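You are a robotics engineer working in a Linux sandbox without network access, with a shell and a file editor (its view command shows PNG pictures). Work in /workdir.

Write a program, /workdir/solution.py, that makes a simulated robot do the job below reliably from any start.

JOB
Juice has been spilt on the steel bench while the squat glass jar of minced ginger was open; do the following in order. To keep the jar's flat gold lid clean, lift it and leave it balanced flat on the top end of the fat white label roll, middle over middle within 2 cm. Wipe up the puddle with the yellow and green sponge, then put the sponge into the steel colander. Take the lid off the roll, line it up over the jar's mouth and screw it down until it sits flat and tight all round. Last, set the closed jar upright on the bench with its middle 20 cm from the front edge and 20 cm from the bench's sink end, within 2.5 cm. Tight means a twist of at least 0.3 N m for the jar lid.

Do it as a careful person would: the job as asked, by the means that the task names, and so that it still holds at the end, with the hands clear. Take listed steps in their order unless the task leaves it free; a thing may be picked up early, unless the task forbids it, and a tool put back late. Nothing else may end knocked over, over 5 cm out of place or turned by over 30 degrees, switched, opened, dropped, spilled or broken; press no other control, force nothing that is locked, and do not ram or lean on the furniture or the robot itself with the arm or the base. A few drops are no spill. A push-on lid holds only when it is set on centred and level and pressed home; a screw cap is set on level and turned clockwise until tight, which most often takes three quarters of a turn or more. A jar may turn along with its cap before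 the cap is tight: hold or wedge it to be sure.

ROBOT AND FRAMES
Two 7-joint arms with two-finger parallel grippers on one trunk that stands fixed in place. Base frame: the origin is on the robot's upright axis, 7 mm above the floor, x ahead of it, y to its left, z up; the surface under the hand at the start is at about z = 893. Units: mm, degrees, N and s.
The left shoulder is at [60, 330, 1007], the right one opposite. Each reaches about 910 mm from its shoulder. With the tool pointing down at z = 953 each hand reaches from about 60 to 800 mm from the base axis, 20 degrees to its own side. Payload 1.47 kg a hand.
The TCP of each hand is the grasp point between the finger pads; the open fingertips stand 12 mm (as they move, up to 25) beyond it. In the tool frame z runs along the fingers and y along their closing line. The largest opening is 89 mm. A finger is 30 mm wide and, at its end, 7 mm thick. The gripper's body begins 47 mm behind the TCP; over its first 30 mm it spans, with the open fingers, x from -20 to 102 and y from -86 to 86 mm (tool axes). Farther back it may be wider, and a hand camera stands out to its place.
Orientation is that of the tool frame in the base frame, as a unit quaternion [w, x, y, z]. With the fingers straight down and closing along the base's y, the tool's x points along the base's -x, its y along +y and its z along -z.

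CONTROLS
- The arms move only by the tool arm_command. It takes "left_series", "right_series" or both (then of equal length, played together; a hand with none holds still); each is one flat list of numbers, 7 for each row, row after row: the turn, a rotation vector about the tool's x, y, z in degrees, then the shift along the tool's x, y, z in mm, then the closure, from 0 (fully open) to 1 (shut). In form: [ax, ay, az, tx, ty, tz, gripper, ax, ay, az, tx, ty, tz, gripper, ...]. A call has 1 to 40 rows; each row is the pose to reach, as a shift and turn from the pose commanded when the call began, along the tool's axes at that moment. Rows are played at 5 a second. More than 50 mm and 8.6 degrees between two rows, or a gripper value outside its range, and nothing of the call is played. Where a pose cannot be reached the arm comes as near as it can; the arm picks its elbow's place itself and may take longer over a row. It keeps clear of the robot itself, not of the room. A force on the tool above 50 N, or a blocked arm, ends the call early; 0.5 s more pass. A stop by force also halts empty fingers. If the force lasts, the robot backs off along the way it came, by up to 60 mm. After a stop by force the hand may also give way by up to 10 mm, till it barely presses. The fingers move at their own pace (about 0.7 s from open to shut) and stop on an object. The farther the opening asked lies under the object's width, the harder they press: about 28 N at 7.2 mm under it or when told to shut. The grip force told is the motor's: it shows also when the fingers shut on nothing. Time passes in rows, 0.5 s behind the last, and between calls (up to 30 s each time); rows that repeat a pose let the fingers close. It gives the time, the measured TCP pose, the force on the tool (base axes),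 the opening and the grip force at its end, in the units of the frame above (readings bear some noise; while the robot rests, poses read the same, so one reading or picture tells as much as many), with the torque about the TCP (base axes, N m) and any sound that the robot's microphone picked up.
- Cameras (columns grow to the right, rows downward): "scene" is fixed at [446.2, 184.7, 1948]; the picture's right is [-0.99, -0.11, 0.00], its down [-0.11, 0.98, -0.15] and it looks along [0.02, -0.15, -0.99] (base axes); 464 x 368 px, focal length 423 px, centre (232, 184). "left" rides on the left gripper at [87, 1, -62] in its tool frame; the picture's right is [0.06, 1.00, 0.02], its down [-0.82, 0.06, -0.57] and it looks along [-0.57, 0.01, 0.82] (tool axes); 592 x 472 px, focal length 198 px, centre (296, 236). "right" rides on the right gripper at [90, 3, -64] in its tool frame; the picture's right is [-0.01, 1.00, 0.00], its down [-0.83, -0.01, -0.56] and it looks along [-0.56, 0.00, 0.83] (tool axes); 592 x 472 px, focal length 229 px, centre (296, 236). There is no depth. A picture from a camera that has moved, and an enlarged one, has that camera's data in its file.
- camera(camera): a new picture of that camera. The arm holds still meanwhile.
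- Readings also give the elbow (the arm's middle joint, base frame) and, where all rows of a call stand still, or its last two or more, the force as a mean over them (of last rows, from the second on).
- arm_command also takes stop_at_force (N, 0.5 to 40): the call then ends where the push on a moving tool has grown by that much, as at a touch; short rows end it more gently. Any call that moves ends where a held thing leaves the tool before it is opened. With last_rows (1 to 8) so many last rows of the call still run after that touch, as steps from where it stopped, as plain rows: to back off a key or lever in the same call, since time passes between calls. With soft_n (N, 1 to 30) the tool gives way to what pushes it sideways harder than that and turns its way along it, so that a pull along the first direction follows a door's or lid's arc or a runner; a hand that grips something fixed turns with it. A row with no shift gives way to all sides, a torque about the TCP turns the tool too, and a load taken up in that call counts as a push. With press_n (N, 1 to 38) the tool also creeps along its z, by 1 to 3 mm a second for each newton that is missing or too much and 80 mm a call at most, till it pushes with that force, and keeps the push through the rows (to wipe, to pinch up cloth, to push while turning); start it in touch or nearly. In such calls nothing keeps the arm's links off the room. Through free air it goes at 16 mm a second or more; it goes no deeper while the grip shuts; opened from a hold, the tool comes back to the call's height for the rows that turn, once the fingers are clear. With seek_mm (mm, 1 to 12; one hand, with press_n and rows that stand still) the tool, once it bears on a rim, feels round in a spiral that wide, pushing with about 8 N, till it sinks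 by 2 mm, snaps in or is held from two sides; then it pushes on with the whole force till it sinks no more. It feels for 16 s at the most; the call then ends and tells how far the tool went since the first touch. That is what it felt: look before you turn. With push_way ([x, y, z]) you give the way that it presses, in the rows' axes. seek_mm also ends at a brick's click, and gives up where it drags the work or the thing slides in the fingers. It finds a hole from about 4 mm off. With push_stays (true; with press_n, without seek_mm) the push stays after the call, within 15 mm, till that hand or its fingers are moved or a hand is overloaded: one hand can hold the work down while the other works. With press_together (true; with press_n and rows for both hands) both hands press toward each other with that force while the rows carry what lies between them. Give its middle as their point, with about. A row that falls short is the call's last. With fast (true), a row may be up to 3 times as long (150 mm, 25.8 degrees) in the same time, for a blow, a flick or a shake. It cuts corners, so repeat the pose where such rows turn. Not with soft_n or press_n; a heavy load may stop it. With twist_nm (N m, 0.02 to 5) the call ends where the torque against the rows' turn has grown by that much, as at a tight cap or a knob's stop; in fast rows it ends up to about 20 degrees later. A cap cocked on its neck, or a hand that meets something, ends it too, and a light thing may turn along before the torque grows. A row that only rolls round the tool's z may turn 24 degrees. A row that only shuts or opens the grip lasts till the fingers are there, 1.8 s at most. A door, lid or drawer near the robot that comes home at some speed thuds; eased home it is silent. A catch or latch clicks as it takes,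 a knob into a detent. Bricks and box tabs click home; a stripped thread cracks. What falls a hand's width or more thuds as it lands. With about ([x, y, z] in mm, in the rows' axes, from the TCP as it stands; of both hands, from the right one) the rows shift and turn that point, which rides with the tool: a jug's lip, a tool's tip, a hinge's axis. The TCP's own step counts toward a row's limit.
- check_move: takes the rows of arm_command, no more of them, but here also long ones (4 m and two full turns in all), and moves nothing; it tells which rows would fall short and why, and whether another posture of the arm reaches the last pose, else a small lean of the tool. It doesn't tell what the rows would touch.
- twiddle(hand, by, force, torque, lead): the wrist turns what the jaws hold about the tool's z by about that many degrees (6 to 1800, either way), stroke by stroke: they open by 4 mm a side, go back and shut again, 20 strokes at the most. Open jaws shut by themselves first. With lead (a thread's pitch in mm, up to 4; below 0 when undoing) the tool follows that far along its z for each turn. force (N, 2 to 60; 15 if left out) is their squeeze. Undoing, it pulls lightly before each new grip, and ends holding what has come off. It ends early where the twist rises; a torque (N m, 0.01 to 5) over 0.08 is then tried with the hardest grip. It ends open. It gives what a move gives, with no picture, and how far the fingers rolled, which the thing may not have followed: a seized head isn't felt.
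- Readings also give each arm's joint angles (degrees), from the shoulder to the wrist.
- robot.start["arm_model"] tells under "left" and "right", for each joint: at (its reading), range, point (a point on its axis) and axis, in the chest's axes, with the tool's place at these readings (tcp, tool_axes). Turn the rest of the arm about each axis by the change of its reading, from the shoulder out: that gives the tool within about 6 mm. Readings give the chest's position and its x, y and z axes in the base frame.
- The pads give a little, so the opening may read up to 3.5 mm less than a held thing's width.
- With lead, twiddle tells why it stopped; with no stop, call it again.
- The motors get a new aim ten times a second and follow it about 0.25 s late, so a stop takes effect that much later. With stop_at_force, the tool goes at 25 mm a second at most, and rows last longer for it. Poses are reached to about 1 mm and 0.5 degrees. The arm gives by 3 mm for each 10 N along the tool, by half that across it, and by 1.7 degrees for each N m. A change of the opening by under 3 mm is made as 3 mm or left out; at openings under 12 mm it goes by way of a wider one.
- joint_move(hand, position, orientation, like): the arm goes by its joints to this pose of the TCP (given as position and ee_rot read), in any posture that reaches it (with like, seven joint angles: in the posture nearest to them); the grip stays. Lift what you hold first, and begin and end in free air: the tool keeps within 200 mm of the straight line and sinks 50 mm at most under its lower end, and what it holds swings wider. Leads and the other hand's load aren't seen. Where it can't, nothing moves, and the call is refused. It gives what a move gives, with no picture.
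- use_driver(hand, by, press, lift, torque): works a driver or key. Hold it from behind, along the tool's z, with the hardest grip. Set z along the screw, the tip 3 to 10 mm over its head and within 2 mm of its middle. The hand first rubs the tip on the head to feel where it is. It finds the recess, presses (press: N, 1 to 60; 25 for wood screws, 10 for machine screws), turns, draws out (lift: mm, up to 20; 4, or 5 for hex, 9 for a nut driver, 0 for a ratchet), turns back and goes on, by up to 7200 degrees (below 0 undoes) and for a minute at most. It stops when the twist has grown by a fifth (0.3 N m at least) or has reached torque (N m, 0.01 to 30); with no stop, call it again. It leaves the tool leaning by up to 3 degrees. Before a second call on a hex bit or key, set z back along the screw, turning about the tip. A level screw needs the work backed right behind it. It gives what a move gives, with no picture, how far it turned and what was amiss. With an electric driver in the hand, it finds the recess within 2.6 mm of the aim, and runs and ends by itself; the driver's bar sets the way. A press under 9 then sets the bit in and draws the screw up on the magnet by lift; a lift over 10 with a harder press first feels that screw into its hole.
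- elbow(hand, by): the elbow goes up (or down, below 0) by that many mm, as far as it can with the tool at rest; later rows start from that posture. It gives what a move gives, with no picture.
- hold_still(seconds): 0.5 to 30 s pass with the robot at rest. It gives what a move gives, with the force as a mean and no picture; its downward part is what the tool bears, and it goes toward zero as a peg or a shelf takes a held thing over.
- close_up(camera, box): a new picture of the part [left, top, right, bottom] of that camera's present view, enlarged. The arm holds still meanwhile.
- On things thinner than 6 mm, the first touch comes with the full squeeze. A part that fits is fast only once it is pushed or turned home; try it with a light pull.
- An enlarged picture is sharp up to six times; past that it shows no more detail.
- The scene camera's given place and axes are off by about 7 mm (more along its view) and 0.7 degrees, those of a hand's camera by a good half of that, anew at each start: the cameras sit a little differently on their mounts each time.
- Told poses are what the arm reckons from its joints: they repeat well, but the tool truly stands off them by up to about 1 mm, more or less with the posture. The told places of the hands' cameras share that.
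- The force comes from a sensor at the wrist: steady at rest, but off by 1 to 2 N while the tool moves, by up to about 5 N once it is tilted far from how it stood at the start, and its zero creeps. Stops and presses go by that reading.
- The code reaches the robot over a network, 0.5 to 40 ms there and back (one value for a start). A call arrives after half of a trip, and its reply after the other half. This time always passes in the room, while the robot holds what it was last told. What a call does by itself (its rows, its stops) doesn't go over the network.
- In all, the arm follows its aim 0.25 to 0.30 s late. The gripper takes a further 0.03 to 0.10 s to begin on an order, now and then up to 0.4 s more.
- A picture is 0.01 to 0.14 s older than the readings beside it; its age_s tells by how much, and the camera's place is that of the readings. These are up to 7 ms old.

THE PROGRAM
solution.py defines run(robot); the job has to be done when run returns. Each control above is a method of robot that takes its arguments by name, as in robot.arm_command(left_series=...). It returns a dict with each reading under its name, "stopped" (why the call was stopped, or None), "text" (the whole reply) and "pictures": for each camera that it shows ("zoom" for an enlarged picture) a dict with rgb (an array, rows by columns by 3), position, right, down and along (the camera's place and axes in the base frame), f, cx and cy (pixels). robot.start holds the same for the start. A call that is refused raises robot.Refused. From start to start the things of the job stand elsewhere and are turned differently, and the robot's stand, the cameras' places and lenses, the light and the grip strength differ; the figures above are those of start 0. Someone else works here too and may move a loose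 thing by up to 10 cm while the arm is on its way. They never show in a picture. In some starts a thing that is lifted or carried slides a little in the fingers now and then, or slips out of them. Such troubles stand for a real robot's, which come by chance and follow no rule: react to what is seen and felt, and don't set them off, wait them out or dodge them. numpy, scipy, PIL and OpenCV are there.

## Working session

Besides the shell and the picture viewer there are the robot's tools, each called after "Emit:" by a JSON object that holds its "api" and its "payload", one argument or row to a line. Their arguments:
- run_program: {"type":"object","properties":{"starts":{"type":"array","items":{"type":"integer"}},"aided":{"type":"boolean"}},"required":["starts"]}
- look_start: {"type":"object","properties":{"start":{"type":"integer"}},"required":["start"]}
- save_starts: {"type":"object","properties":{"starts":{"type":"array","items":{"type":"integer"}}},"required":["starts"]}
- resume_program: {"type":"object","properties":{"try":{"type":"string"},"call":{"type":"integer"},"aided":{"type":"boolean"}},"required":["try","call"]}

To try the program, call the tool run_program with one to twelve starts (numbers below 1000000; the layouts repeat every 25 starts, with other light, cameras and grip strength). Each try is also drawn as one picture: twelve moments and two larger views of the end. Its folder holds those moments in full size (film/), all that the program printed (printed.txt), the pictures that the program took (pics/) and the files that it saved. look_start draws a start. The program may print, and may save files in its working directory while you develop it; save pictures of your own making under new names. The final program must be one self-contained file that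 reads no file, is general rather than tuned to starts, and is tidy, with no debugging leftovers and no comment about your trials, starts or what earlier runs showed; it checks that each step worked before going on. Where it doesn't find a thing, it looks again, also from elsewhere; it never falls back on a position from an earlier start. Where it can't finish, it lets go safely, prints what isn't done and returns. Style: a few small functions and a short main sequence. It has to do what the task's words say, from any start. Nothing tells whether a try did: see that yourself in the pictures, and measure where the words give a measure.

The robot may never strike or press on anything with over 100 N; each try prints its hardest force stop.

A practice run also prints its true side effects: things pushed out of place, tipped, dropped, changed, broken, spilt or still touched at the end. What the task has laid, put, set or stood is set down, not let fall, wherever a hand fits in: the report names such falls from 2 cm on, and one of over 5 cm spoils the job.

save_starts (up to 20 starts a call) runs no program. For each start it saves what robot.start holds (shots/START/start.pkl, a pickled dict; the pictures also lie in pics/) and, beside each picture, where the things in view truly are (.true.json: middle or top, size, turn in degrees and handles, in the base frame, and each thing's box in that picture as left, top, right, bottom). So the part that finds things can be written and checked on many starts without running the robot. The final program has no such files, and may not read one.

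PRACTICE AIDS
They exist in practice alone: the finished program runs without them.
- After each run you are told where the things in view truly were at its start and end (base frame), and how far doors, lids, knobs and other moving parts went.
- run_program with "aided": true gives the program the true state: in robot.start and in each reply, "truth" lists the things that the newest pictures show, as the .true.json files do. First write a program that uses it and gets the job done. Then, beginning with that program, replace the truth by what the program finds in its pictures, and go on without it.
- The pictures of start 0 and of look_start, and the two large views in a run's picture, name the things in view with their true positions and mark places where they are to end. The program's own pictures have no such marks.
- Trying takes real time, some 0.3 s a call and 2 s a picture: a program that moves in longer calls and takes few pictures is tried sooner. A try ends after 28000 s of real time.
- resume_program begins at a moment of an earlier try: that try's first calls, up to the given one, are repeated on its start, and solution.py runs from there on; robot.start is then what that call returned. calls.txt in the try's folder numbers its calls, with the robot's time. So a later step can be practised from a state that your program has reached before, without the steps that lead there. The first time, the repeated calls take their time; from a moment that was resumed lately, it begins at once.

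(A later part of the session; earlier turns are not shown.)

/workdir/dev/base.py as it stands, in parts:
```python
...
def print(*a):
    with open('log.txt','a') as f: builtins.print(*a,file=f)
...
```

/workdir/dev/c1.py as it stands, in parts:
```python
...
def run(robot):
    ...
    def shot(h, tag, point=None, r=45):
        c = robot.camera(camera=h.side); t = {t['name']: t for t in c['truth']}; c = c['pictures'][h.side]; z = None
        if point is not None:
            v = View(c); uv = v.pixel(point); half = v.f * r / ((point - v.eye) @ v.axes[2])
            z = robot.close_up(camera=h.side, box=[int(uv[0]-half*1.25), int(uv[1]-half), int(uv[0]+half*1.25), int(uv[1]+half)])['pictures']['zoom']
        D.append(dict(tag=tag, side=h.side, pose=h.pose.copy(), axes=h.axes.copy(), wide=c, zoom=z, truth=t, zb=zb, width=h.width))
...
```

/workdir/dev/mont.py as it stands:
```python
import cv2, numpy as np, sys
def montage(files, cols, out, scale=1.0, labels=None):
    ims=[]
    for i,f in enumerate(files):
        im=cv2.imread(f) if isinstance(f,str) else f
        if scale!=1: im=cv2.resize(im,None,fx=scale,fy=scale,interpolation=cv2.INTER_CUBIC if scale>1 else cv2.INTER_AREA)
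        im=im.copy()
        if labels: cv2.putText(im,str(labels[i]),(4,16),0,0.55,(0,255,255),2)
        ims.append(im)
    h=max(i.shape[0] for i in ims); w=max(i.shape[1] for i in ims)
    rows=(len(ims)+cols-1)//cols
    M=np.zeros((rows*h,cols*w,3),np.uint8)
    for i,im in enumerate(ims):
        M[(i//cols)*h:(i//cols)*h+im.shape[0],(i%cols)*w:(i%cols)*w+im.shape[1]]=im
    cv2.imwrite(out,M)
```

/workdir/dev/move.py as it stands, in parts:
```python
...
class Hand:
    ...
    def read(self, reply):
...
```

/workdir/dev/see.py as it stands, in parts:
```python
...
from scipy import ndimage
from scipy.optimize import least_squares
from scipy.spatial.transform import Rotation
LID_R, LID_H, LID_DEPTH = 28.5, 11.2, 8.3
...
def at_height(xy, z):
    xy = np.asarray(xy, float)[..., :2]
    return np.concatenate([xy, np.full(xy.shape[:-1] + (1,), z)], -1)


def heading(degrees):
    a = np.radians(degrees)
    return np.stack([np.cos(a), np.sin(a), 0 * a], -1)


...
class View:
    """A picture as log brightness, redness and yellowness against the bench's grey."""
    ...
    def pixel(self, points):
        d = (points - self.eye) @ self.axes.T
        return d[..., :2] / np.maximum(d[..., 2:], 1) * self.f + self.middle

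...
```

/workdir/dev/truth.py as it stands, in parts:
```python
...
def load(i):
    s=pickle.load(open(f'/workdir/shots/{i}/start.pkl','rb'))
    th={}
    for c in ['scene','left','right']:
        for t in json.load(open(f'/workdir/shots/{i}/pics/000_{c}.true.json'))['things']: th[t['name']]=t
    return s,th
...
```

View /workdir/view/a.png

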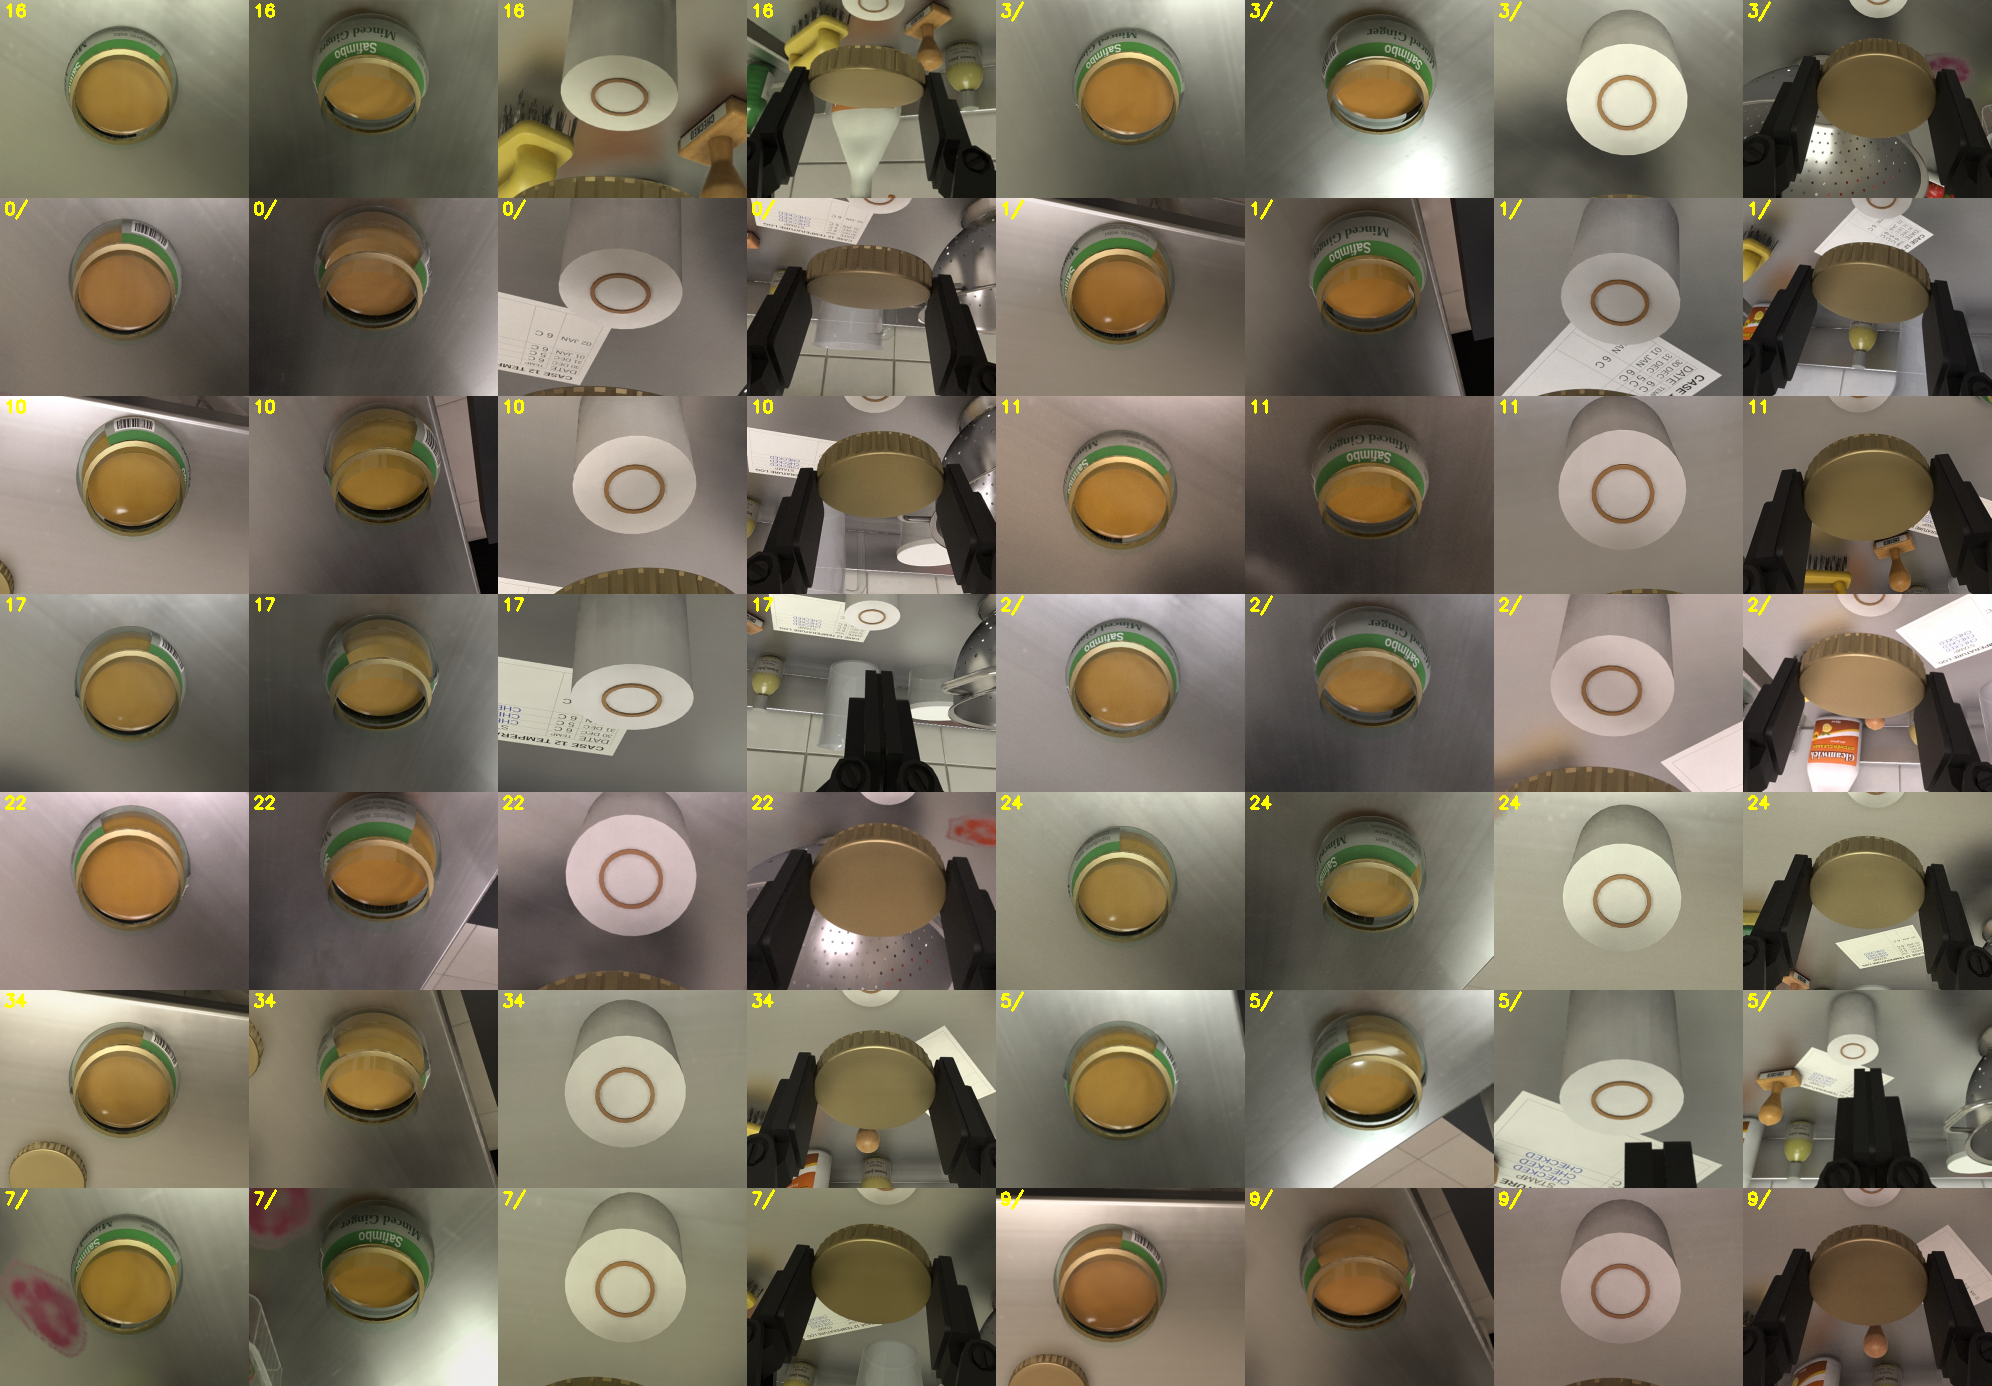

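```bash
cd /workdir && cat > dev/fit.py <<'EOF'


# Rings of a round thing's outline: radius, height over its foot, and the arc that shows,
# counted from the side that faces the camera.
RINGS = {"lid": [(27.9, 11.0, -180, 180), (28.3, 0.3, -65, 65)],
         "roll": [(26.0, 62.0, -180, 180), (12.9, 62.0, -180, 180), (11.0, 62.0, -180, 180)],
         "jar": [(28.4, 36.2, -80, 80), (28.4, 37.0, 100, 260), (25.3, 37.2, -180, 180)],
         "colander": [(117.5, 123.0, -180, 180), (112.0, 123.0, -180, 180)]}


def outline(rings, towards):
    """Points along the rings, and the directions in which these run."""
    points, runs = [], []
    for radius, height, first, last in rings:
        angles = towards + np.arange(first + 2.5, last, 5.0)
        points.append(radius * heading(angles) + [0, 0, height])
        runs.append(heading(angles + 90))
    return np.concatenate(points), np.concatenate(runs)


def trace(view, points, runs, foot, slack):
    """Lays an outline on the edges in a view. Its shift (3) and turn (3) go up to slack either way."""
    gy, gx = np.gradient(cv2.GaussianBlur(view.image, (0, 0), 1.0) * np.float32([1, 1.5, 1.5]), axis=(0, 1))
    power = (gx * gx + gy * gy).sum(-1)
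    sharp = np.dstack([(gx * gx - gy * gy).sum(-1), 2 * (gx * gy).sum(-1)]) / (power ** 0.9 * 0.03 ** 0.2 + 0.01 ** 2)[..., None]
    slack = np.array(slack, float)
    free = np.diag(slack)[slack > 0]

    def misfit(trials, edges):
        moves = np.atleast_2d(trials.T) @ free
        turns = Rotation.from_rotvec(moves[:, 3:], degrees=True).as_matrix().swapaxes(1, 2)
        placed = points @ turns + (foot + moves[:, :3])[:, None]
        uv = view.pixel(placed)
        du, dv = np.moveaxis(view.pixel(placed + runs @ turns) - uv, -1, 0)
        cos, sin = np.moveaxis(cv2.remap(edges, np.float32(uv), None, cv2.INTER_LINEAR), -1, 0)
        return np.mean((cos * (du * du - dv * dv) + sin * 2 * du * dv) / (du * du + dv * dv), -1)

    wide = cv2.GaussianBlur(sharp, (0, 0), 1.5) + cv2.GaussianBlur(sharp, (0, 0), 6.0)
    rough = differential_evolution(misfit, [(-1, 1)] * len(free), (wide,), popsize=40, maxiter=60, seed=1,
                                   polish=False, vectorized=True, updating="deferred")
    fine = minimize(lambda x: misfit(x, sharp)[0], rough.x, method="Nelder-Mead",
                    options={"initial_simplex": rough.x + 0.03 * np.eye(len(free) + 1, len(free))})
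    move = fine.x @ free
    return foot + move[:3], move[3:], -fine.fun
EOF
sed -i 's/from scipy.optimize import least_squares/from scipy.optimize import differential_evolution, minimize/' dev/see.py
cat > dev/t2.py <<'EOF'
import sys,pickle,glob,time; sys.path.insert(0,'dev')
exec(open('dev/see.py').read()+open('dev/fit.py').read()+open('dev/move.py').read())
from mont import *
np.set_printoptions(precision=2,suppress=True,linewidth=200)
N={'lid':'jar lid','held':'jar lid','jar':'ginger jar','roll':'full label roll','sponge':'sponge','colander':'colander'}
def tow(v,p): d=v.eye-p; return np.degrees(np.arctan2(d[1],d[0]))
def draw(shot,v,pts,p,rv):
    im=shot['rgb'][...,::-1].copy()
    for u in v.pixel(Rotation.from_rotvec(rv,degrees=True).apply(pts)+p): cv2.circle(im,(int(u[0]*16),int(u[1]*16)),14,(255,0,255),-1,cv2.LINE_AA,4)
    return im
FILES=sorted(glob.glob('runs/01[56]*/data.pkl'))
if __name__=='__main__':
    ims=[]
    for f in FILES[:2]:
        D=pickle.load(open(f,'rb'))
        for tag,k in (('jar',0),('jar',1),('roll',0),('lid',1),('held',1),('colander',0)):
            d=[d for d in D if d['tag']==tag][k]; s=d['zoom'] or d['wide']; v=View(s); t=d['truth'][N[tag]]; foot=at_height(t['centre'],t['foot_top_z'][0])
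            pts,runs=outline(RINGS['lid' if tag=='held' else tag],tow(v,foot)); t0=time.time()
            p,rv,sc=trace(v,pts,runs,foot,[12,12,12]+([10,10,0] if tag=='held' else [0,0,0])); print(tag,p-foot,rv,round(sc,2),round(time.time()-t0,2))
            ims.append(draw(s,v,pts,p,rv)[30:400,100:500])
    montage(ims,4,'view/a.png',1.2)
EOF
python3 dev/t2.py
```

```text
jar [ 1.66 -2.19 -1.51] [0. 0. 0.] 1.21 0.08
jar [ 2.95  2.57 -3.97] [0. 0. 0.] 1.08 0.07
roll [ 6.52 -4.91 -7.5 ] [0. 0. 0.] 1.3 0.09
lid [ 0.64 -4.   -9.27] [0. 0. 0.] 1.14 0.06
held [ 7.28 -5.49 -7.24] [ 0.21 -0.    0.  ] 1.09 0.13
colander [ 1.23 -3.3  -3.6 ] [0. 0. 0.] 1.14 0.05
jar [-2.26  3.23 -3.65] [0. 0. 0.] 1.26 0.07
jar [-4.11 -1.27 -0.63] [0. 0. 0.] 1.29 0.06
roll [ 0.43  3.57 -2.27] [0. 0. 0.] 1.42 0.09
lid [ 2.55 -4.73 -0.88] [0. 0. 0.] 1.11 0.07
held [ 0.72  3.86 -1.69] [-0.31 -0.76  0.  ] 1.28 0.14
colander [-2.76  3.67 -4.53] [0. 0. 0.] 1.12 0.05
```

View /workdir/view/a.png

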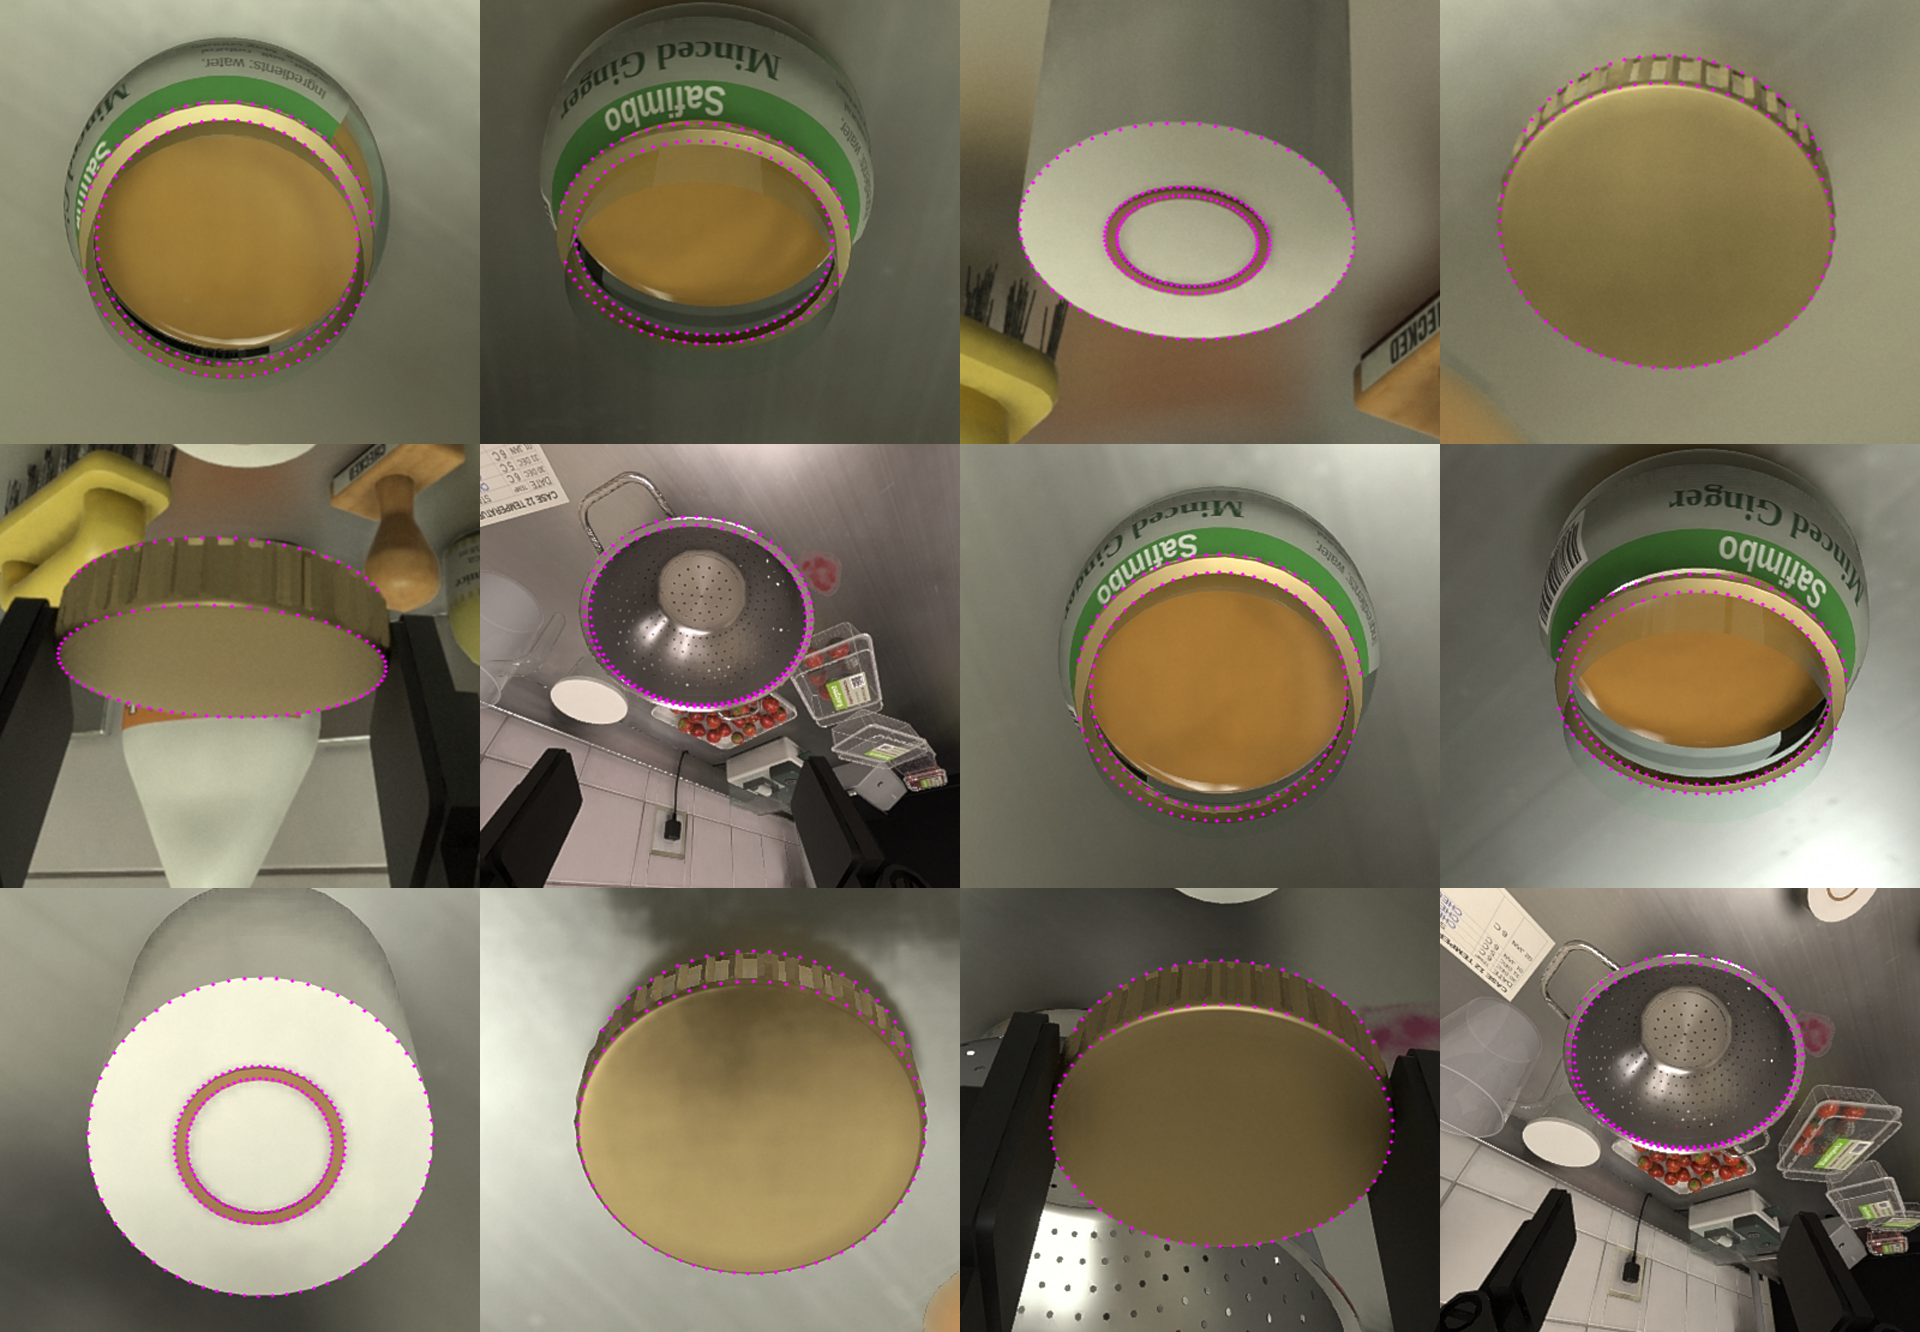

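```bash
cd /workdir && cat > dev/t3.py <<'EOF'
from t2 import *
DD=[pickle.load(open(f,'rb')) for f in FILES]
def fit(d,slack,cal=None,foot=None):
    tag=d['tag']; s=d['zoom'] or d['wide']; v=View(s); t=d['truth'][N[tag]]
    if foot is None: foot=at_height(t['centre'],t['foot_top_z'][0])
    if cal is not None:
        v.eye=v.eye+d['axes']@cal[:3]; v.axes=Rotation.from_rotvec(d['axes']@cal[3:6]).apply(v.axes)
    pts,runs=outline(RINGS['lid' if tag=='held' else tag],tow(v,foot))
    return (v,foot,*trace(v,pts,runs,foot,slack))
def calib(D,use,scale=False):
    Ls=[d for d in D if d['tag']=='lid']; zb=Ls[0]['touch']-24.1-LID_H
    A=[];b=[]
    for i in use:
        d=Ls[i]; v,foot,p,_,sc=fit(d,[14,14,14,0,0,0]); R=d['axes']
        A.append(np.hstack([R,np.cross(R.T,p-v.eye).T,-np.eye(3)[:,:2],(p-v.eye)[:,None]])); b.append([0,0,zb]-p)
    A=np.vstack(A); b=np.hstack(b); P=np.diag([.3/5]*3+[.3/.007]*3+[0,0,1 if scale else 1e5])
    x=np.linalg.lstsq(np.vstack([A,P]),np.r_[b,np.zeros(9)],rcond=None)[0]
    return x,abs(A@x-b).max(),zb,foot
if __name__=='__main__':
  for f,D in zip(FILES,DD):
    xs,rs,_,_=calib(D,[0,1,2,3,4],True)
    x,res,zb,foot=calib(D,[0,1,2,3])
    o=f"{f.split('start')[1][:2]} t{x[:3].round(1)} r{np.degrees(x[3:6])} res {res:.2f} s {xs[8]*100:.2f} {rs:.2f} lid{(x[6:8]-foot[:2]).round(1)} zb {zb-foot[2]:.1f}"
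    for d in D:
        if d['tag']=='roll':
            v,foot,p,_,sc=fit(d,[8,8,8,0,0,0],x); foot[2]=zb; o+=f" roll{(p-foot).round(1)}"
    d=[d for d in D if d['tag']=='held'][0]; v,foot,p,rv,sc=fit(d,[8,8,8,10,10,0],x); o+=f" held{(d['axes'].T@(p-d['pose'][:3])).round(1)} z{p[2]-zb:.1f} {rv[:2].round(1)} {sc:.2f}"
    print(' '.join(o.split()))
EOF
cd dev && ln -sfn ../runs runs 2>/dev/null; cd .. && rm dev/runs && python3 dev/t3.py
```

```text
16 t[ 3.5 3.4 -8.3] r[ 0.47 -0.23 -0.03] res 0.49 s 0.12 0.62 lid[-0. -0.4] zb -0.1 roll[ 0.9 -0.8 -0.8] roll[ 0.4 -0.8 -0.9] held[ 7.3 -0. 27.8] z-0.8 [-0.2 -0.6] 0.94
3/ t[ 2.8 -4. -1.1] r[ 0.03 -0.58 0.05] res 1.54 s 2.21 0.41 lid[ 0.6 -0.7] zb 1.2 roll[ 1.2 -0.7 -1.1] roll[ 1.1 -0.6 -1.2] held[-1.2 -0.2 23.5] z-1.2 [-0.2 -1.2] 1.16
0/ t[-2.6 -1.1 1.1] r[-1.19 0.03 0. ] res 0.45 s 0.71 0.49 lid[-0.6 -0.2] zb 0.2 roll[ 0.1 0.8 -0.7] roll[ 0.2 1.3 -1.1] held[ 6.1 -1.1 29.5] z-0.8 [ 0.8 -0.2] 0.93
1/ t[ 3.3 -1. -3.5] r[-0.1 0.26 0.01] res 0.27 s 0.07 0.24 lid[ 0.6 -0.1] zb -0.4 roll[ 0.1 -0.8 -1. ] roll[ 0.3 -0.9 -1.2] held[ 5.9 -0.4 26.5] z-1.0 [ 0.3 -0.9] 1.02
10 t[-0.9 -4.3 1.8] r[-0.14 -0.62 0.04] res 1.31 s 1.90 0.51 lid[0.3 0.1] zb -0.5 roll[ 0.5 0.3 -0.7] roll[ 0.6 0.6 -0.8] held[ 7. -0.2 26.7] z-1.0 [ 0.4 -1. ] 1.08
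11 t[-3.9 -0.7 6.3] r[-0.18 0.06 0.01] res 0.72 s 0.05 0.73 lid[-0.6 0.4] zb 0.4 roll[ 0.7 1.1 -1.4] roll[ 0.9 0.9 -1.6] held[-1.9 -0. 24. ] z-0.9 [ 0.2 -0.6] 1.18
17 t[ 5. -2.4 0.7] r[ 0.17 -0.64 0.01] res 1.73 s 2.23 0.49 lid[0.1 0.3] zb 0.6 roll[ 0.6 -0.2 -0.3] roll[ 0.1 -0.1 -0.5] held[ 8.7 0.3 27.3] z-0.5 [ 0. -0.4] 0.95
2/ t[-1.7 2.8 1.7] r[-0.25 0.15 -0.02] res 0.79 s 0.12 0.90 lid[ 0.4 -1. ] zb 0.3 roll[ 0.5 -0.6 -1.5] roll[ 0.6 -0.7 -1.4] held[ 7.6 3. 17.4] z6.8 [ 9.4 -5.1] 0.62
22 t[-8.7 -3.4 10.7] r[-0.52 -0.18 0.02] res 1.30 s 2.21 0.97 lid[-0.2 0.4] zb -0.3 roll[-0.4 0.3 -1.8] roll[-0.3 0.5 -1.6] held[-1. -0.1 25.4] z-1.6 [ 0.3 -0.6] 1.15
24 t[ 7.9 -0.3 -2.1] r[-0.3 -0.79 -0. ] res 1.55 s 2.24 0.43 lid[0.4 1.4] zb 0.3 roll[ 0.5 1.9 -1.2] roll[ 0.6 2.3 -1. ] held[-1. 0. 23.7] z-0.9 [ 0.1 -1. ] 1.09
34 t[ 2.9 -0.9 -1.3] r[ 0. -0.12 0.01] res 0.42 s -0.38 0.47 lid[ 0.4 -0.1] zb 0.4 roll[ 0.3 -0.7 -0.9] roll[ 0.3 -0.8 -1.1] held[-0.7 0.2 23.2] z-0.4 [ 0.2 -0.7] 1.15
5/ t[2.2 0. 6.2] r[-0.07 -0.32 -0.01] res 1.56 s 2.32 0.55 lid[-0.4 -0.2] zb 0.4 roll[ 0.2 -0. 0.1] roll[ 0.5 0.1 -0.7] held[ 7.3 0.7 26.6] z-1.2 [ 0.1 -0.9] 0.99
7/ t[ 1.6 0.2 -0.6] r[-0.07 -0.26 0. ] res 1.39 s 2.12 0.62 lid[-0.1 0.4] zb -0.1 roll[ 0.6 0.5 -1.9] roll[ 0.5 0.7 -2.2] held[-0.2 -0.8 23.7] z-1.0 [ 0.4 -0.2] 1.19
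9/ t[ 2.6 -0.7 -3.8] r[-0.21 -0.01 0.02] res 0.99 s 0.31 0.99 lid[-0.5 0.6] zb 0.5 roll[ 0.1 -0.2 -0.9] roll[ 0. -0. -0.8] held[-0. -0.5 22.4] z-0.3 [ 0.4 -0.1] 1.10
```

```bash
cd /workdir && cat > dev/t4.py <<'EOF'
from t3 import *
ims=[]
for D in [DD[1],DD[3],DD[4],DD[6]]:
    for d in [d for d in D if d['tag'] in('lid','held')][:6]:
        v,foot,p,rv,sc=fit(d,[14,14,14,0,0,0]); a=tow(v,foot)+np.arange(-90,270,.75); r=np.arange(25,31,.05)
        uv=np.float32(v.pixel(p+r[:,None,None]*heading(a)[None]+[0,0,11])); im=cv2.remap(d['zoom']['rgb'][...,::-1].copy(),uv,None,cv2.INTER_CUBIC); im[58,::6]=(255,0,255); ims.append(im)
montage([ims[j*6+i] for i in range(6) for j in range(4)],4,'view/a.png')
EOF
python3 dev/t4.py
```

```text
(no output)
```

View /workdir/view/a.png

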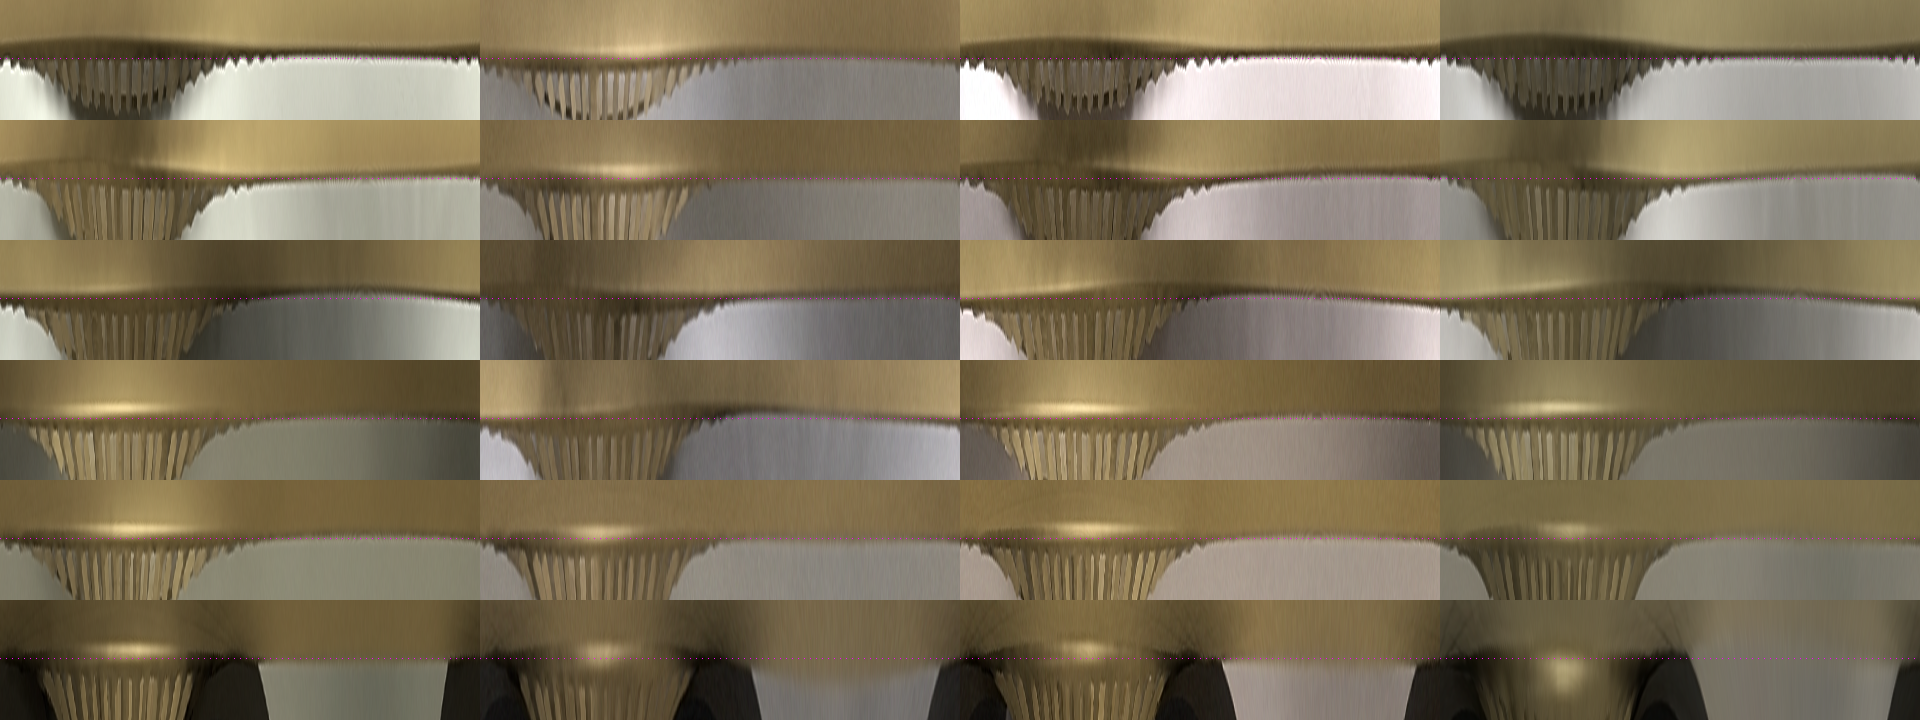

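```bash
cd /workdir && cat > dev/t5.py <<'EOF'
from t3 import *
def calib2(D,use,w):
    Ls=[d for d in D if d['tag']=='lid']; zb=Ls[0]['touch']-24.1-LID_H
    A=[];b=[]
    for i in use:
        d=Ls[i]; v,foot,p,_,sc=fit(d,[14,14,14,0,0,0]); R=d['axes']; ray=p-v.eye
        W=np.eye(3)-(1-w)*np.outer(ray,ray)/(ray@ray)
        A.append(W@np.hstack([R,np.cross(R.T,ray).T,-np.eye(3)[:,:2]])); b.append(W@([0,0,zb]-p))
    A=np.vstack(A); b=np.hstack(b); P=np.diag([.3/5]*3+[.3/.005]*3+[0,0])
    x=np.linalg.lstsq(np.vstack([A,P]),np.r_[b,np.zeros(8)],rcond=None)[0]
    return x,abs(A@x-b).max(),zb,foot
def evaluate(w=.3):
    O=[]
    for f,D in zip(FILES,DD):
        x,res,zb,foot=calib2(D,[0,1,2,3],w); o=[res,*np.degrees(x[3:5])]
        d=[d for d in D if d['tag']=='roll'][0]; v,foot,p,_,sc=fit(d,[8,8,8,0,0,0],x); top=p+[0,0,62]; q=v.eye+(top-v.eye)*(zb+62-v.eye[2])/(top-v.eye)[2]
        o+=[p[2]-zb,(q-foot)@heading(d['pose'][3]),(q-foot)@heading(d['pose'][3]+90)]
        H=[d for d in D if d['tag']=='held']; d=H[0]; v,foot,p,rv,sc=fit(d,[8,8,8,10,10,0],x); e=p-[*x[6:8],zb]
        o+=[e@heading(d['pose'][3]),e[2],rv@d['axes'][:,1],sc]; it=d['axes'].T@(np.array([*x[6:8],zb])-d['pose'][:3])
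        d=H[1]
        if d['width']>50:
            v,foot,p,rv,sc=fit(d,[8,8,8,10,10,0],x); e=p-d['pose'][:3]-d['axes']@it
            o+=[e@heading(d['pose'][3]),(p-d['pose'][:3])@d['axes'][:,1],e[2],rv@d['axes'][:,1],sc]
        else: o+=[np.nan]*5
        O.append(o)
    return np.array(O)
if __name__=='__main__':
  print('res rx ry | roll z fwd lat | held0 fwd z pitch sc | held1 fwd y z pitch sc')
  for R in ([(27.9, 11.0, -180, 180), (28.3, 0.3, -65, 65)],
          [(27.9,10.8,120,240),(28.3,10.0,85,120),(28.3,10.0,240,275),(28.3,0.4,-70,70)],
          [(28.1,10.4,85,275),(28.3,0.4,-70,70)],
          [(28.2,10.3,85,275),(28.4,0.3,-70,70)],
          [(28.2,10.3,-180,180),(28.4,0.3,-70,70)]):
    RINGS['lid']=R; O=evaluate(); print(R); print(np.nanmedian(O,0)); print(np.nanstd(O,0))
  print(O)
EOF
python3 dev/t5.py
```

```text
res rx ry | roll z fwd lat | held0 fwd z pitch sc | held1 fwd y z pitch sc
[(27.9, 11.0, -180, 180), (28.3, 0.3, -65, 65)]
[ 0.4  -0.08 -0.01 -1.03 -0.08 -0.15  1.04 -0.89 -0.51  1.08  1.02 -0.3  -0.91 -0.63  1.27]
[0.13 0.28 0.13 0.4  0.33 0.76 0.78 0.3  0.3  0.1  0.62 0.3  0.49 0.33 0.07]
[(27.9, 10.8, 120, 240), (28.3, 10.0, 85, 120), (28.3, 10.0, 240, 275), (28.3, 0.4, -70, 70)]
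[ 0.77 -0.14 -0.18 -1.24 -0.49 -0.21  0.99 -0.24  0.1   1.09  0.9  -0.18 -0.02  0.06  1.19]
[0.9  0.33 0.27 1.45 0.59 0.81 3.59 1.87 3.68 0.16 3.26 0.68 1.53 3.42 0.08]
[(28.1, 10.4, 85, 275), (28.3, 0.4, -70, 70)]
[ 1.01 -0.06 -0.17 -1.34 -0.51 -0.07  3.21 -1.03 -0.73  1.1   0.95 -0.39 -0.32 -0.73  1.22]
[0.9  0.35 0.31 1.3  0.7  0.79 3.31 1.83 3.76 0.14 3.54 0.46 1.87 3.   0.09]
[(28.2, 10.3, 85, 275), (28.4, 0.3, -70, 70)]
[ 1.33 -0.13 -0.15 -0.22 -0.86 -0.2   3.14 -0.66  2.52  1.1   1.17 -0.62 -0.11 -0.77  1.22]
[1.03 0.38 0.32 1.62 0.53 0.89 3.57 1.58 3.71 0.11 3.84 0.54 1.93 3.39 0.07]
[(28.2, 10.3, -180, 180), (28.4, 0.3, -70, 70)]
[ 0.19 -0.03 -0.04 -1.38 -0.23 -0.13  0.89 -0.39 -0.27  0.97  0.78 -0.31 -0.27 -0.38  1.19]
[0.09 0.3  0.12 0.29 0.36 0.76 0.73 0.35 0.32 0.1  0.44 0.37 0.48 0.36 0.09]
[[ 0.15  0.23 -0.05 -1.13 -0.26 -0.28  1.64 -0.25 -0.63  0.87  1.69 -0.6   0.27 -0.39  0.99]
 [ 0.16  0.06 -0.15 -1.33  0.19 -1.1   0.91 -0.58 -0.25  1.02  0.82 -0.23 -0.62 -0.31  1.22]
 [ 0.49 -0.99  0.05 -0.97 -0.54  0.78  3.32 -0.71 -0.74  0.81  1.57 -1.05 -0.65 -0.63  0.99]
 [ 0.1  -0.01  0.2  -1.22 -0.54 -0.79  0.64 -0.31 -0.36  0.95  0.7  -0.75  0.28 -0.52  1.16]
 [ 0.19 -0.05 -0.21 -1.05 -0.12  0.07  0.53  0.01 -0.29  0.99  0.38 -0.4   0.22 -0.53  1.19]
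 [ 0.18 -0.24  0.12 -1.44 -0.21  1.07  1.36 -0.23  0.02  1.04  0.74 -0.21 -0.08 -0.44  1.22]
 [ 0.23  0.21 -0.09 -1.21 -0.64 -0.36  0.87  0.44 -0.41  0.79   nan   nan   nan   nan   nan]
 [ 0.21 -0.24  0.2  -1.61 -0.86 -0.56  1.45 -0.52 -0.29  0.81  1.04 -0.46 -0.54 -0.36  1.08]
 [ 0.25 -0.39 -0.04 -1.48 -1.05  0.53  0.85 -0.7  -0.18  1.01  1.    0.38 -0.46 -0.34  1.2 ]
 [ 0.22 -0.24 -0.08 -1.82 -0.17  1.72  1.29 -0.72 -0.1   0.95  1.07 -0.16 -0.72 -0.29  1.18]
 [ 0.23  0.1  -0.14 -1.48  0.13 -0.58  0.51 -0.45 -0.2   1.05  0.36  0.08  0.45 -0.32  1.22]
 [ 0.15 -0.07  0.11 -0.88 -0.59 -0.11  1.32 -0.33 -0.48  0.88   nan   nan   nan   nan   nan]
 [ 0.13  0.02 -0.03 -1.84 -0.2   0.56  0.26 -0.    0.66  1.1   0.21 -0.47  0.1   0.81  1.29]
 [ 0.15 -0.01  0.02 -1.64  0.02 -0.15  0.61 -0.96 -0.07  1.    0.59 -0.05 -1.06 -0.52  1.22]]
```

```bash
cd /workdir && cat > dev/t6.py <<'EOF'
from t5 import *
for R in ([(28.2,10.3,-180,180),(28.4,-0.3,-70,70)],[(28.2,10.3,-180,180),(28.4,0.8,-70,70)],[(28.2,10.3,-180,180),(28.7,0.3,-70,70)],
   [(28.1,10.5,-180,180),(28.5,0.2,-70,70)],
   [(28.0,10.6,-180,180),(28.5,0.3,-70,70)],
   [(27.9,10.8,120,240),(28.2,10.2,-120,120),(28.5,0.3,-70,70)],
   [(27.9,10.8,120,240),(28.3,10.2,70,120),(28.3,10.2,240,290),(28.0,10.5,-70,70),(28.5,0.3,-70,70)],
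   ):
    RINGS['lid']=R; O=evaluate(); print(R); print(np.nanmedian(O,0)); print(np.nanstd(O,0))
EOF
python3 dev/t6.py
```

```text
[(28.2, 10.3, -180, 180), (28.4, -0.3, -70, 70)]
[ 0.22 -0.07 -0.09 -0.98 -0.45 -0.18  0.92 -0.4  -0.52  1.04  0.86 -0.25 -0.39 -0.54  1.24]
[0.11 0.31 0.11 0.26 0.37 0.76 0.91 0.27 0.33 0.1  0.8  0.37 0.42 0.34 0.08]
[(28.2, 10.3, -180, 180), (28.4, 0.8, -70, 70)]
[ 0.17 -0.03 -0.03 -1.48 -0.17 -0.11  1.3  -0.33 -0.2   0.93  0.25 -0.3  -0.06 -0.43  1.15]
[0.09 0.29 0.13 0.3  0.36 0.76 1.23 0.63 0.41 0.1  0.24 0.29 0.41 0.33 0.09]
[(28.2, 10.3, -180, 180), (28.7, 0.3, -70, 70)]
[ 0.27 -0.06 -0.1  -0.7  -0.54 -0.17  0.54 -0.15 -0.52  1.05  0.63 -0.29 -0.19 -0.63  1.25]
[0.09 0.3  0.13 0.27 0.39 0.76 0.64 0.28 0.27 0.11 0.58 0.33 0.44 0.32 0.09]
[(28.1, 10.5, -180, 180), (28.5, 0.2, -70, 70)]
[ 0.28 -0.06 -0.07 -0.94 -0.35 -0.19  0.89 -0.42 -0.43  1.07  0.75 -0.3  -0.42 -0.61  1.26]
[0.1  0.32 0.14 0.29 0.39 0.76 0.77 0.31 0.28 0.11 0.6  0.34 0.45 0.35 0.09]
[(28.0, 10.6, -180, 180), (28.5, 0.3, -70, 70)]
[ 0.32 -0.06 -0.06 -0.99 -0.34 -0.07  0.85 -0.5  -0.52  1.09  0.6  -0.39 -0.54 -0.62  1.26]
[0.07 0.28 0.14 0.38 0.36 0.74 0.68 0.27 0.23 0.11 0.61 0.34 0.44 0.34 0.09]
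[(27.9, 10.8, 120, 240), (28.2, 10.2, -120, 120), (28.5, 0.3, -70, 70)]
[ 0.18 -0.03 -0.03 -1.21 -0.3  -0.14  0.48 -0.22  0.28  1.    0.62 -0.33 -0.33  0.09  1.21]
[0.09 0.3  0.12 0.27 0.36 0.76 0.73 0.38 0.31 0.11 0.42 0.28 0.48 0.31 0.11]
[(27.9, 10.8, 120, 240), (28.3, 10.2, 70, 120), (28.3, 10.2, 240, 290), (28.0, 10.5, -70, 70), (28.5, 0.3, -70, 70)]
[ 0.28 -0.04 -0.07 -0.94 -0.31 -0.11  0.76 -0.38 -0.39  1.05  0.48 -0.32 -0.39 -0.48  1.24]
[0.09 0.29 0.13 0.31 0.38 0.75 1.22 1.98 1.88 0.15 0.47 0.39 0.45 0.31 0.11]
```

```bash
cd /workdir && sed -i 's/"lid": \[(27.9, 11.0, -180, 180), (28.3, 0.3, -65, 65)\]/"lid": [(27.9, 10.8, 120, 240), (28.2, 10.2, -120, 120), (28.6, 0.2, -70, 70)]/' dev/fit.py && cat > dev/t6.py <<'EOF'
from t5 import *
C=[(D,calib2(D,[0,1,2,3],.3)) for D in DD if D[-1]['side']=='left']
def ev(tag,h):
    O=[]
    for D,(x,res,zb,_) in C:
        o=[]
        for d in [d for d in D if d['tag']==tag]:
            v,foot,p,_,sc=fit(d,[8,8,8,0,0,0],x); top=p+[0,0,h]; q=v.eye+(top-v.eye)*(zb+h-v.eye[2])/(top-v.eye)[2]
            o+=[p[2]-zb,(q-foot)@heading(d['pose'][3]),(q-foot)@heading(d['pose'][3]+90),sc]
        O.append(o)
    print(RINGS[tag]);print(np.median(O,0),np.std(O,0))
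for R in ([(28.4, 36.2, -80, 80), (28.4, 37.0, 100, 260), (25.3, 37.2, -180, 180)],
  [(28.4, 35.8, -80, 80), (28.4, 37.0, 100, 260), (25.3, 37.2, -180, 180)],
  [(28.4, 35.8, -80, 80), (28.4, 36.5, 100, 260), (25.3, 37.2, -180, 180)],
  [(28.4, 35.8, -80, 80), (28.4, 37.0, 100, 260), (25.3, 37.2, -90, 90),(25.3, 35.8, 90, 270)],
  [(28.4, 35.8, -80, 80), (28.4, 36.6, 100, 260), (25.3, 37.4, -90, 90)],
  [(28.4, 35.8, -80, 80), (28.4, 37, 100, 260), (25.3, 37.0, -180, 180), (25.3, 35.8, 110, 250)],
  [(28.2, 35.6, -80, 80), (28.2, 37, 100, 260), (25.3, 37.0, -180, 180)],
  ):
    RINGS['jar']=R; ev('jar',37)
ev('roll',62)
for R in ([(117.5, 123.0, -180, 180), (112.0, 123.0, -180, 180)],[(118, 123.0, -180, 180), (110.0, 123.0, -180, 180)],[(118, 123.0, -180, 180), (108.0, 123.0, -180, 180)]):
    RINGS['colander']=R; ev('colander',123)
EOF
python3 dev/t6.py
```

```text
[(28.4, 36.2, -80, 80), (28.4, 37.0, 100, 260), (25.3, 37.2, -180, 180)]
[-2.08 -0.45  0.34  1.2  -4.88 -1.01  0.18  1.11] [0.93 0.51 0.61 0.04 2.09 0.63 0.38 0.08]
[(28.4, 35.8, -80, 80), (28.4, 37.0, 100, 260), (25.3, 37.2, -180, 180)]
[-2.23 -0.57  0.35  1.2  -4.84 -1.17  0.16  1.12] [0.34 0.46 0.61 0.04 2.51 0.57 0.37 0.1 ]
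[(28.4, 35.8, -80, 80), (28.4, 36.5, 100, 260), (25.3, 37.2, -180, 180)]
[ 0.27 -0.36  0.33  1.21 -5.07 -1.25  0.36  1.16] [2.55 0.7  0.65 0.05 0.53 0.54 0.35 0.04]
[(28.4, 35.8, -80, 80), (28.4, 37.0, 100, 260), (25.3, 37.2, -90, 90), (25.3, 35.8, 90, 270)]
[-1.35 -0.39  0.31  1.28 -0.6  -0.29  0.24  1.28] [0.29 0.46 0.63 0.03 0.28 0.57 0.42 0.06]
[(28.4, 35.8, -80, 80), (28.4, 36.6, 100, 260), (25.3, 37.4, -90, 90)]
[-0.07 -0.19  0.33  1.31  0.3  -0.45  0.29  1.21] [0.33 0.44 0.62 0.02 4.26 0.79 0.4  0.1 ]
[(28.4, 35.8, -80, 80), (28.4, 37, 100, 260), (25.3, 37.0, -180, 180), (25.3, 35.8, 110, 250)]
[-2.41 -0.52  0.33  1.23 -1.85 -0.6   0.27  1.18] [0.31 0.46 0.66 0.03 1.91 0.58 0.36 0.09]
[(28.2, 35.6, -80, 80), (28.2, 37, 100, 260), (25.3, 37.0, -180, 180)]
[-0.47 -0.15  0.35  1.22 -3.24 -0.69  0.36  1.16] [1.19 0.5  0.65 0.05 2.97 0.76 0.38 0.09]
[(26.0, 62.0, -180, 180), (12.9, 62.0, -180, 180), (11.0, 62.0, -180, 180)]
[-0.84 -0.6   0.26  1.3  -0.96 -0.55  0.24  1.32] [0.31 0.37 0.79 0.08 0.34 0.49 0.83 0.06]
[(117.5, 123.0, -180, 180), (112.0, 123.0, -180, 180)]
[-3.93 -5.28  1.16  1.13] [0.89 0.95 0.87 0.02]
[(118, 123.0, -180, 180), (110.0, 123.0, -180, 180)]
[ 3.25 -1.44  0.57  1.14] [0.66 0.81 1.2  0.02]
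[(118, 123.0, -180, 180), (108.0, 123.0, -180, 180)]
[ 5.7  -2.44  0.64  1.04] [0.59 1.16 1.16 0.03]
```

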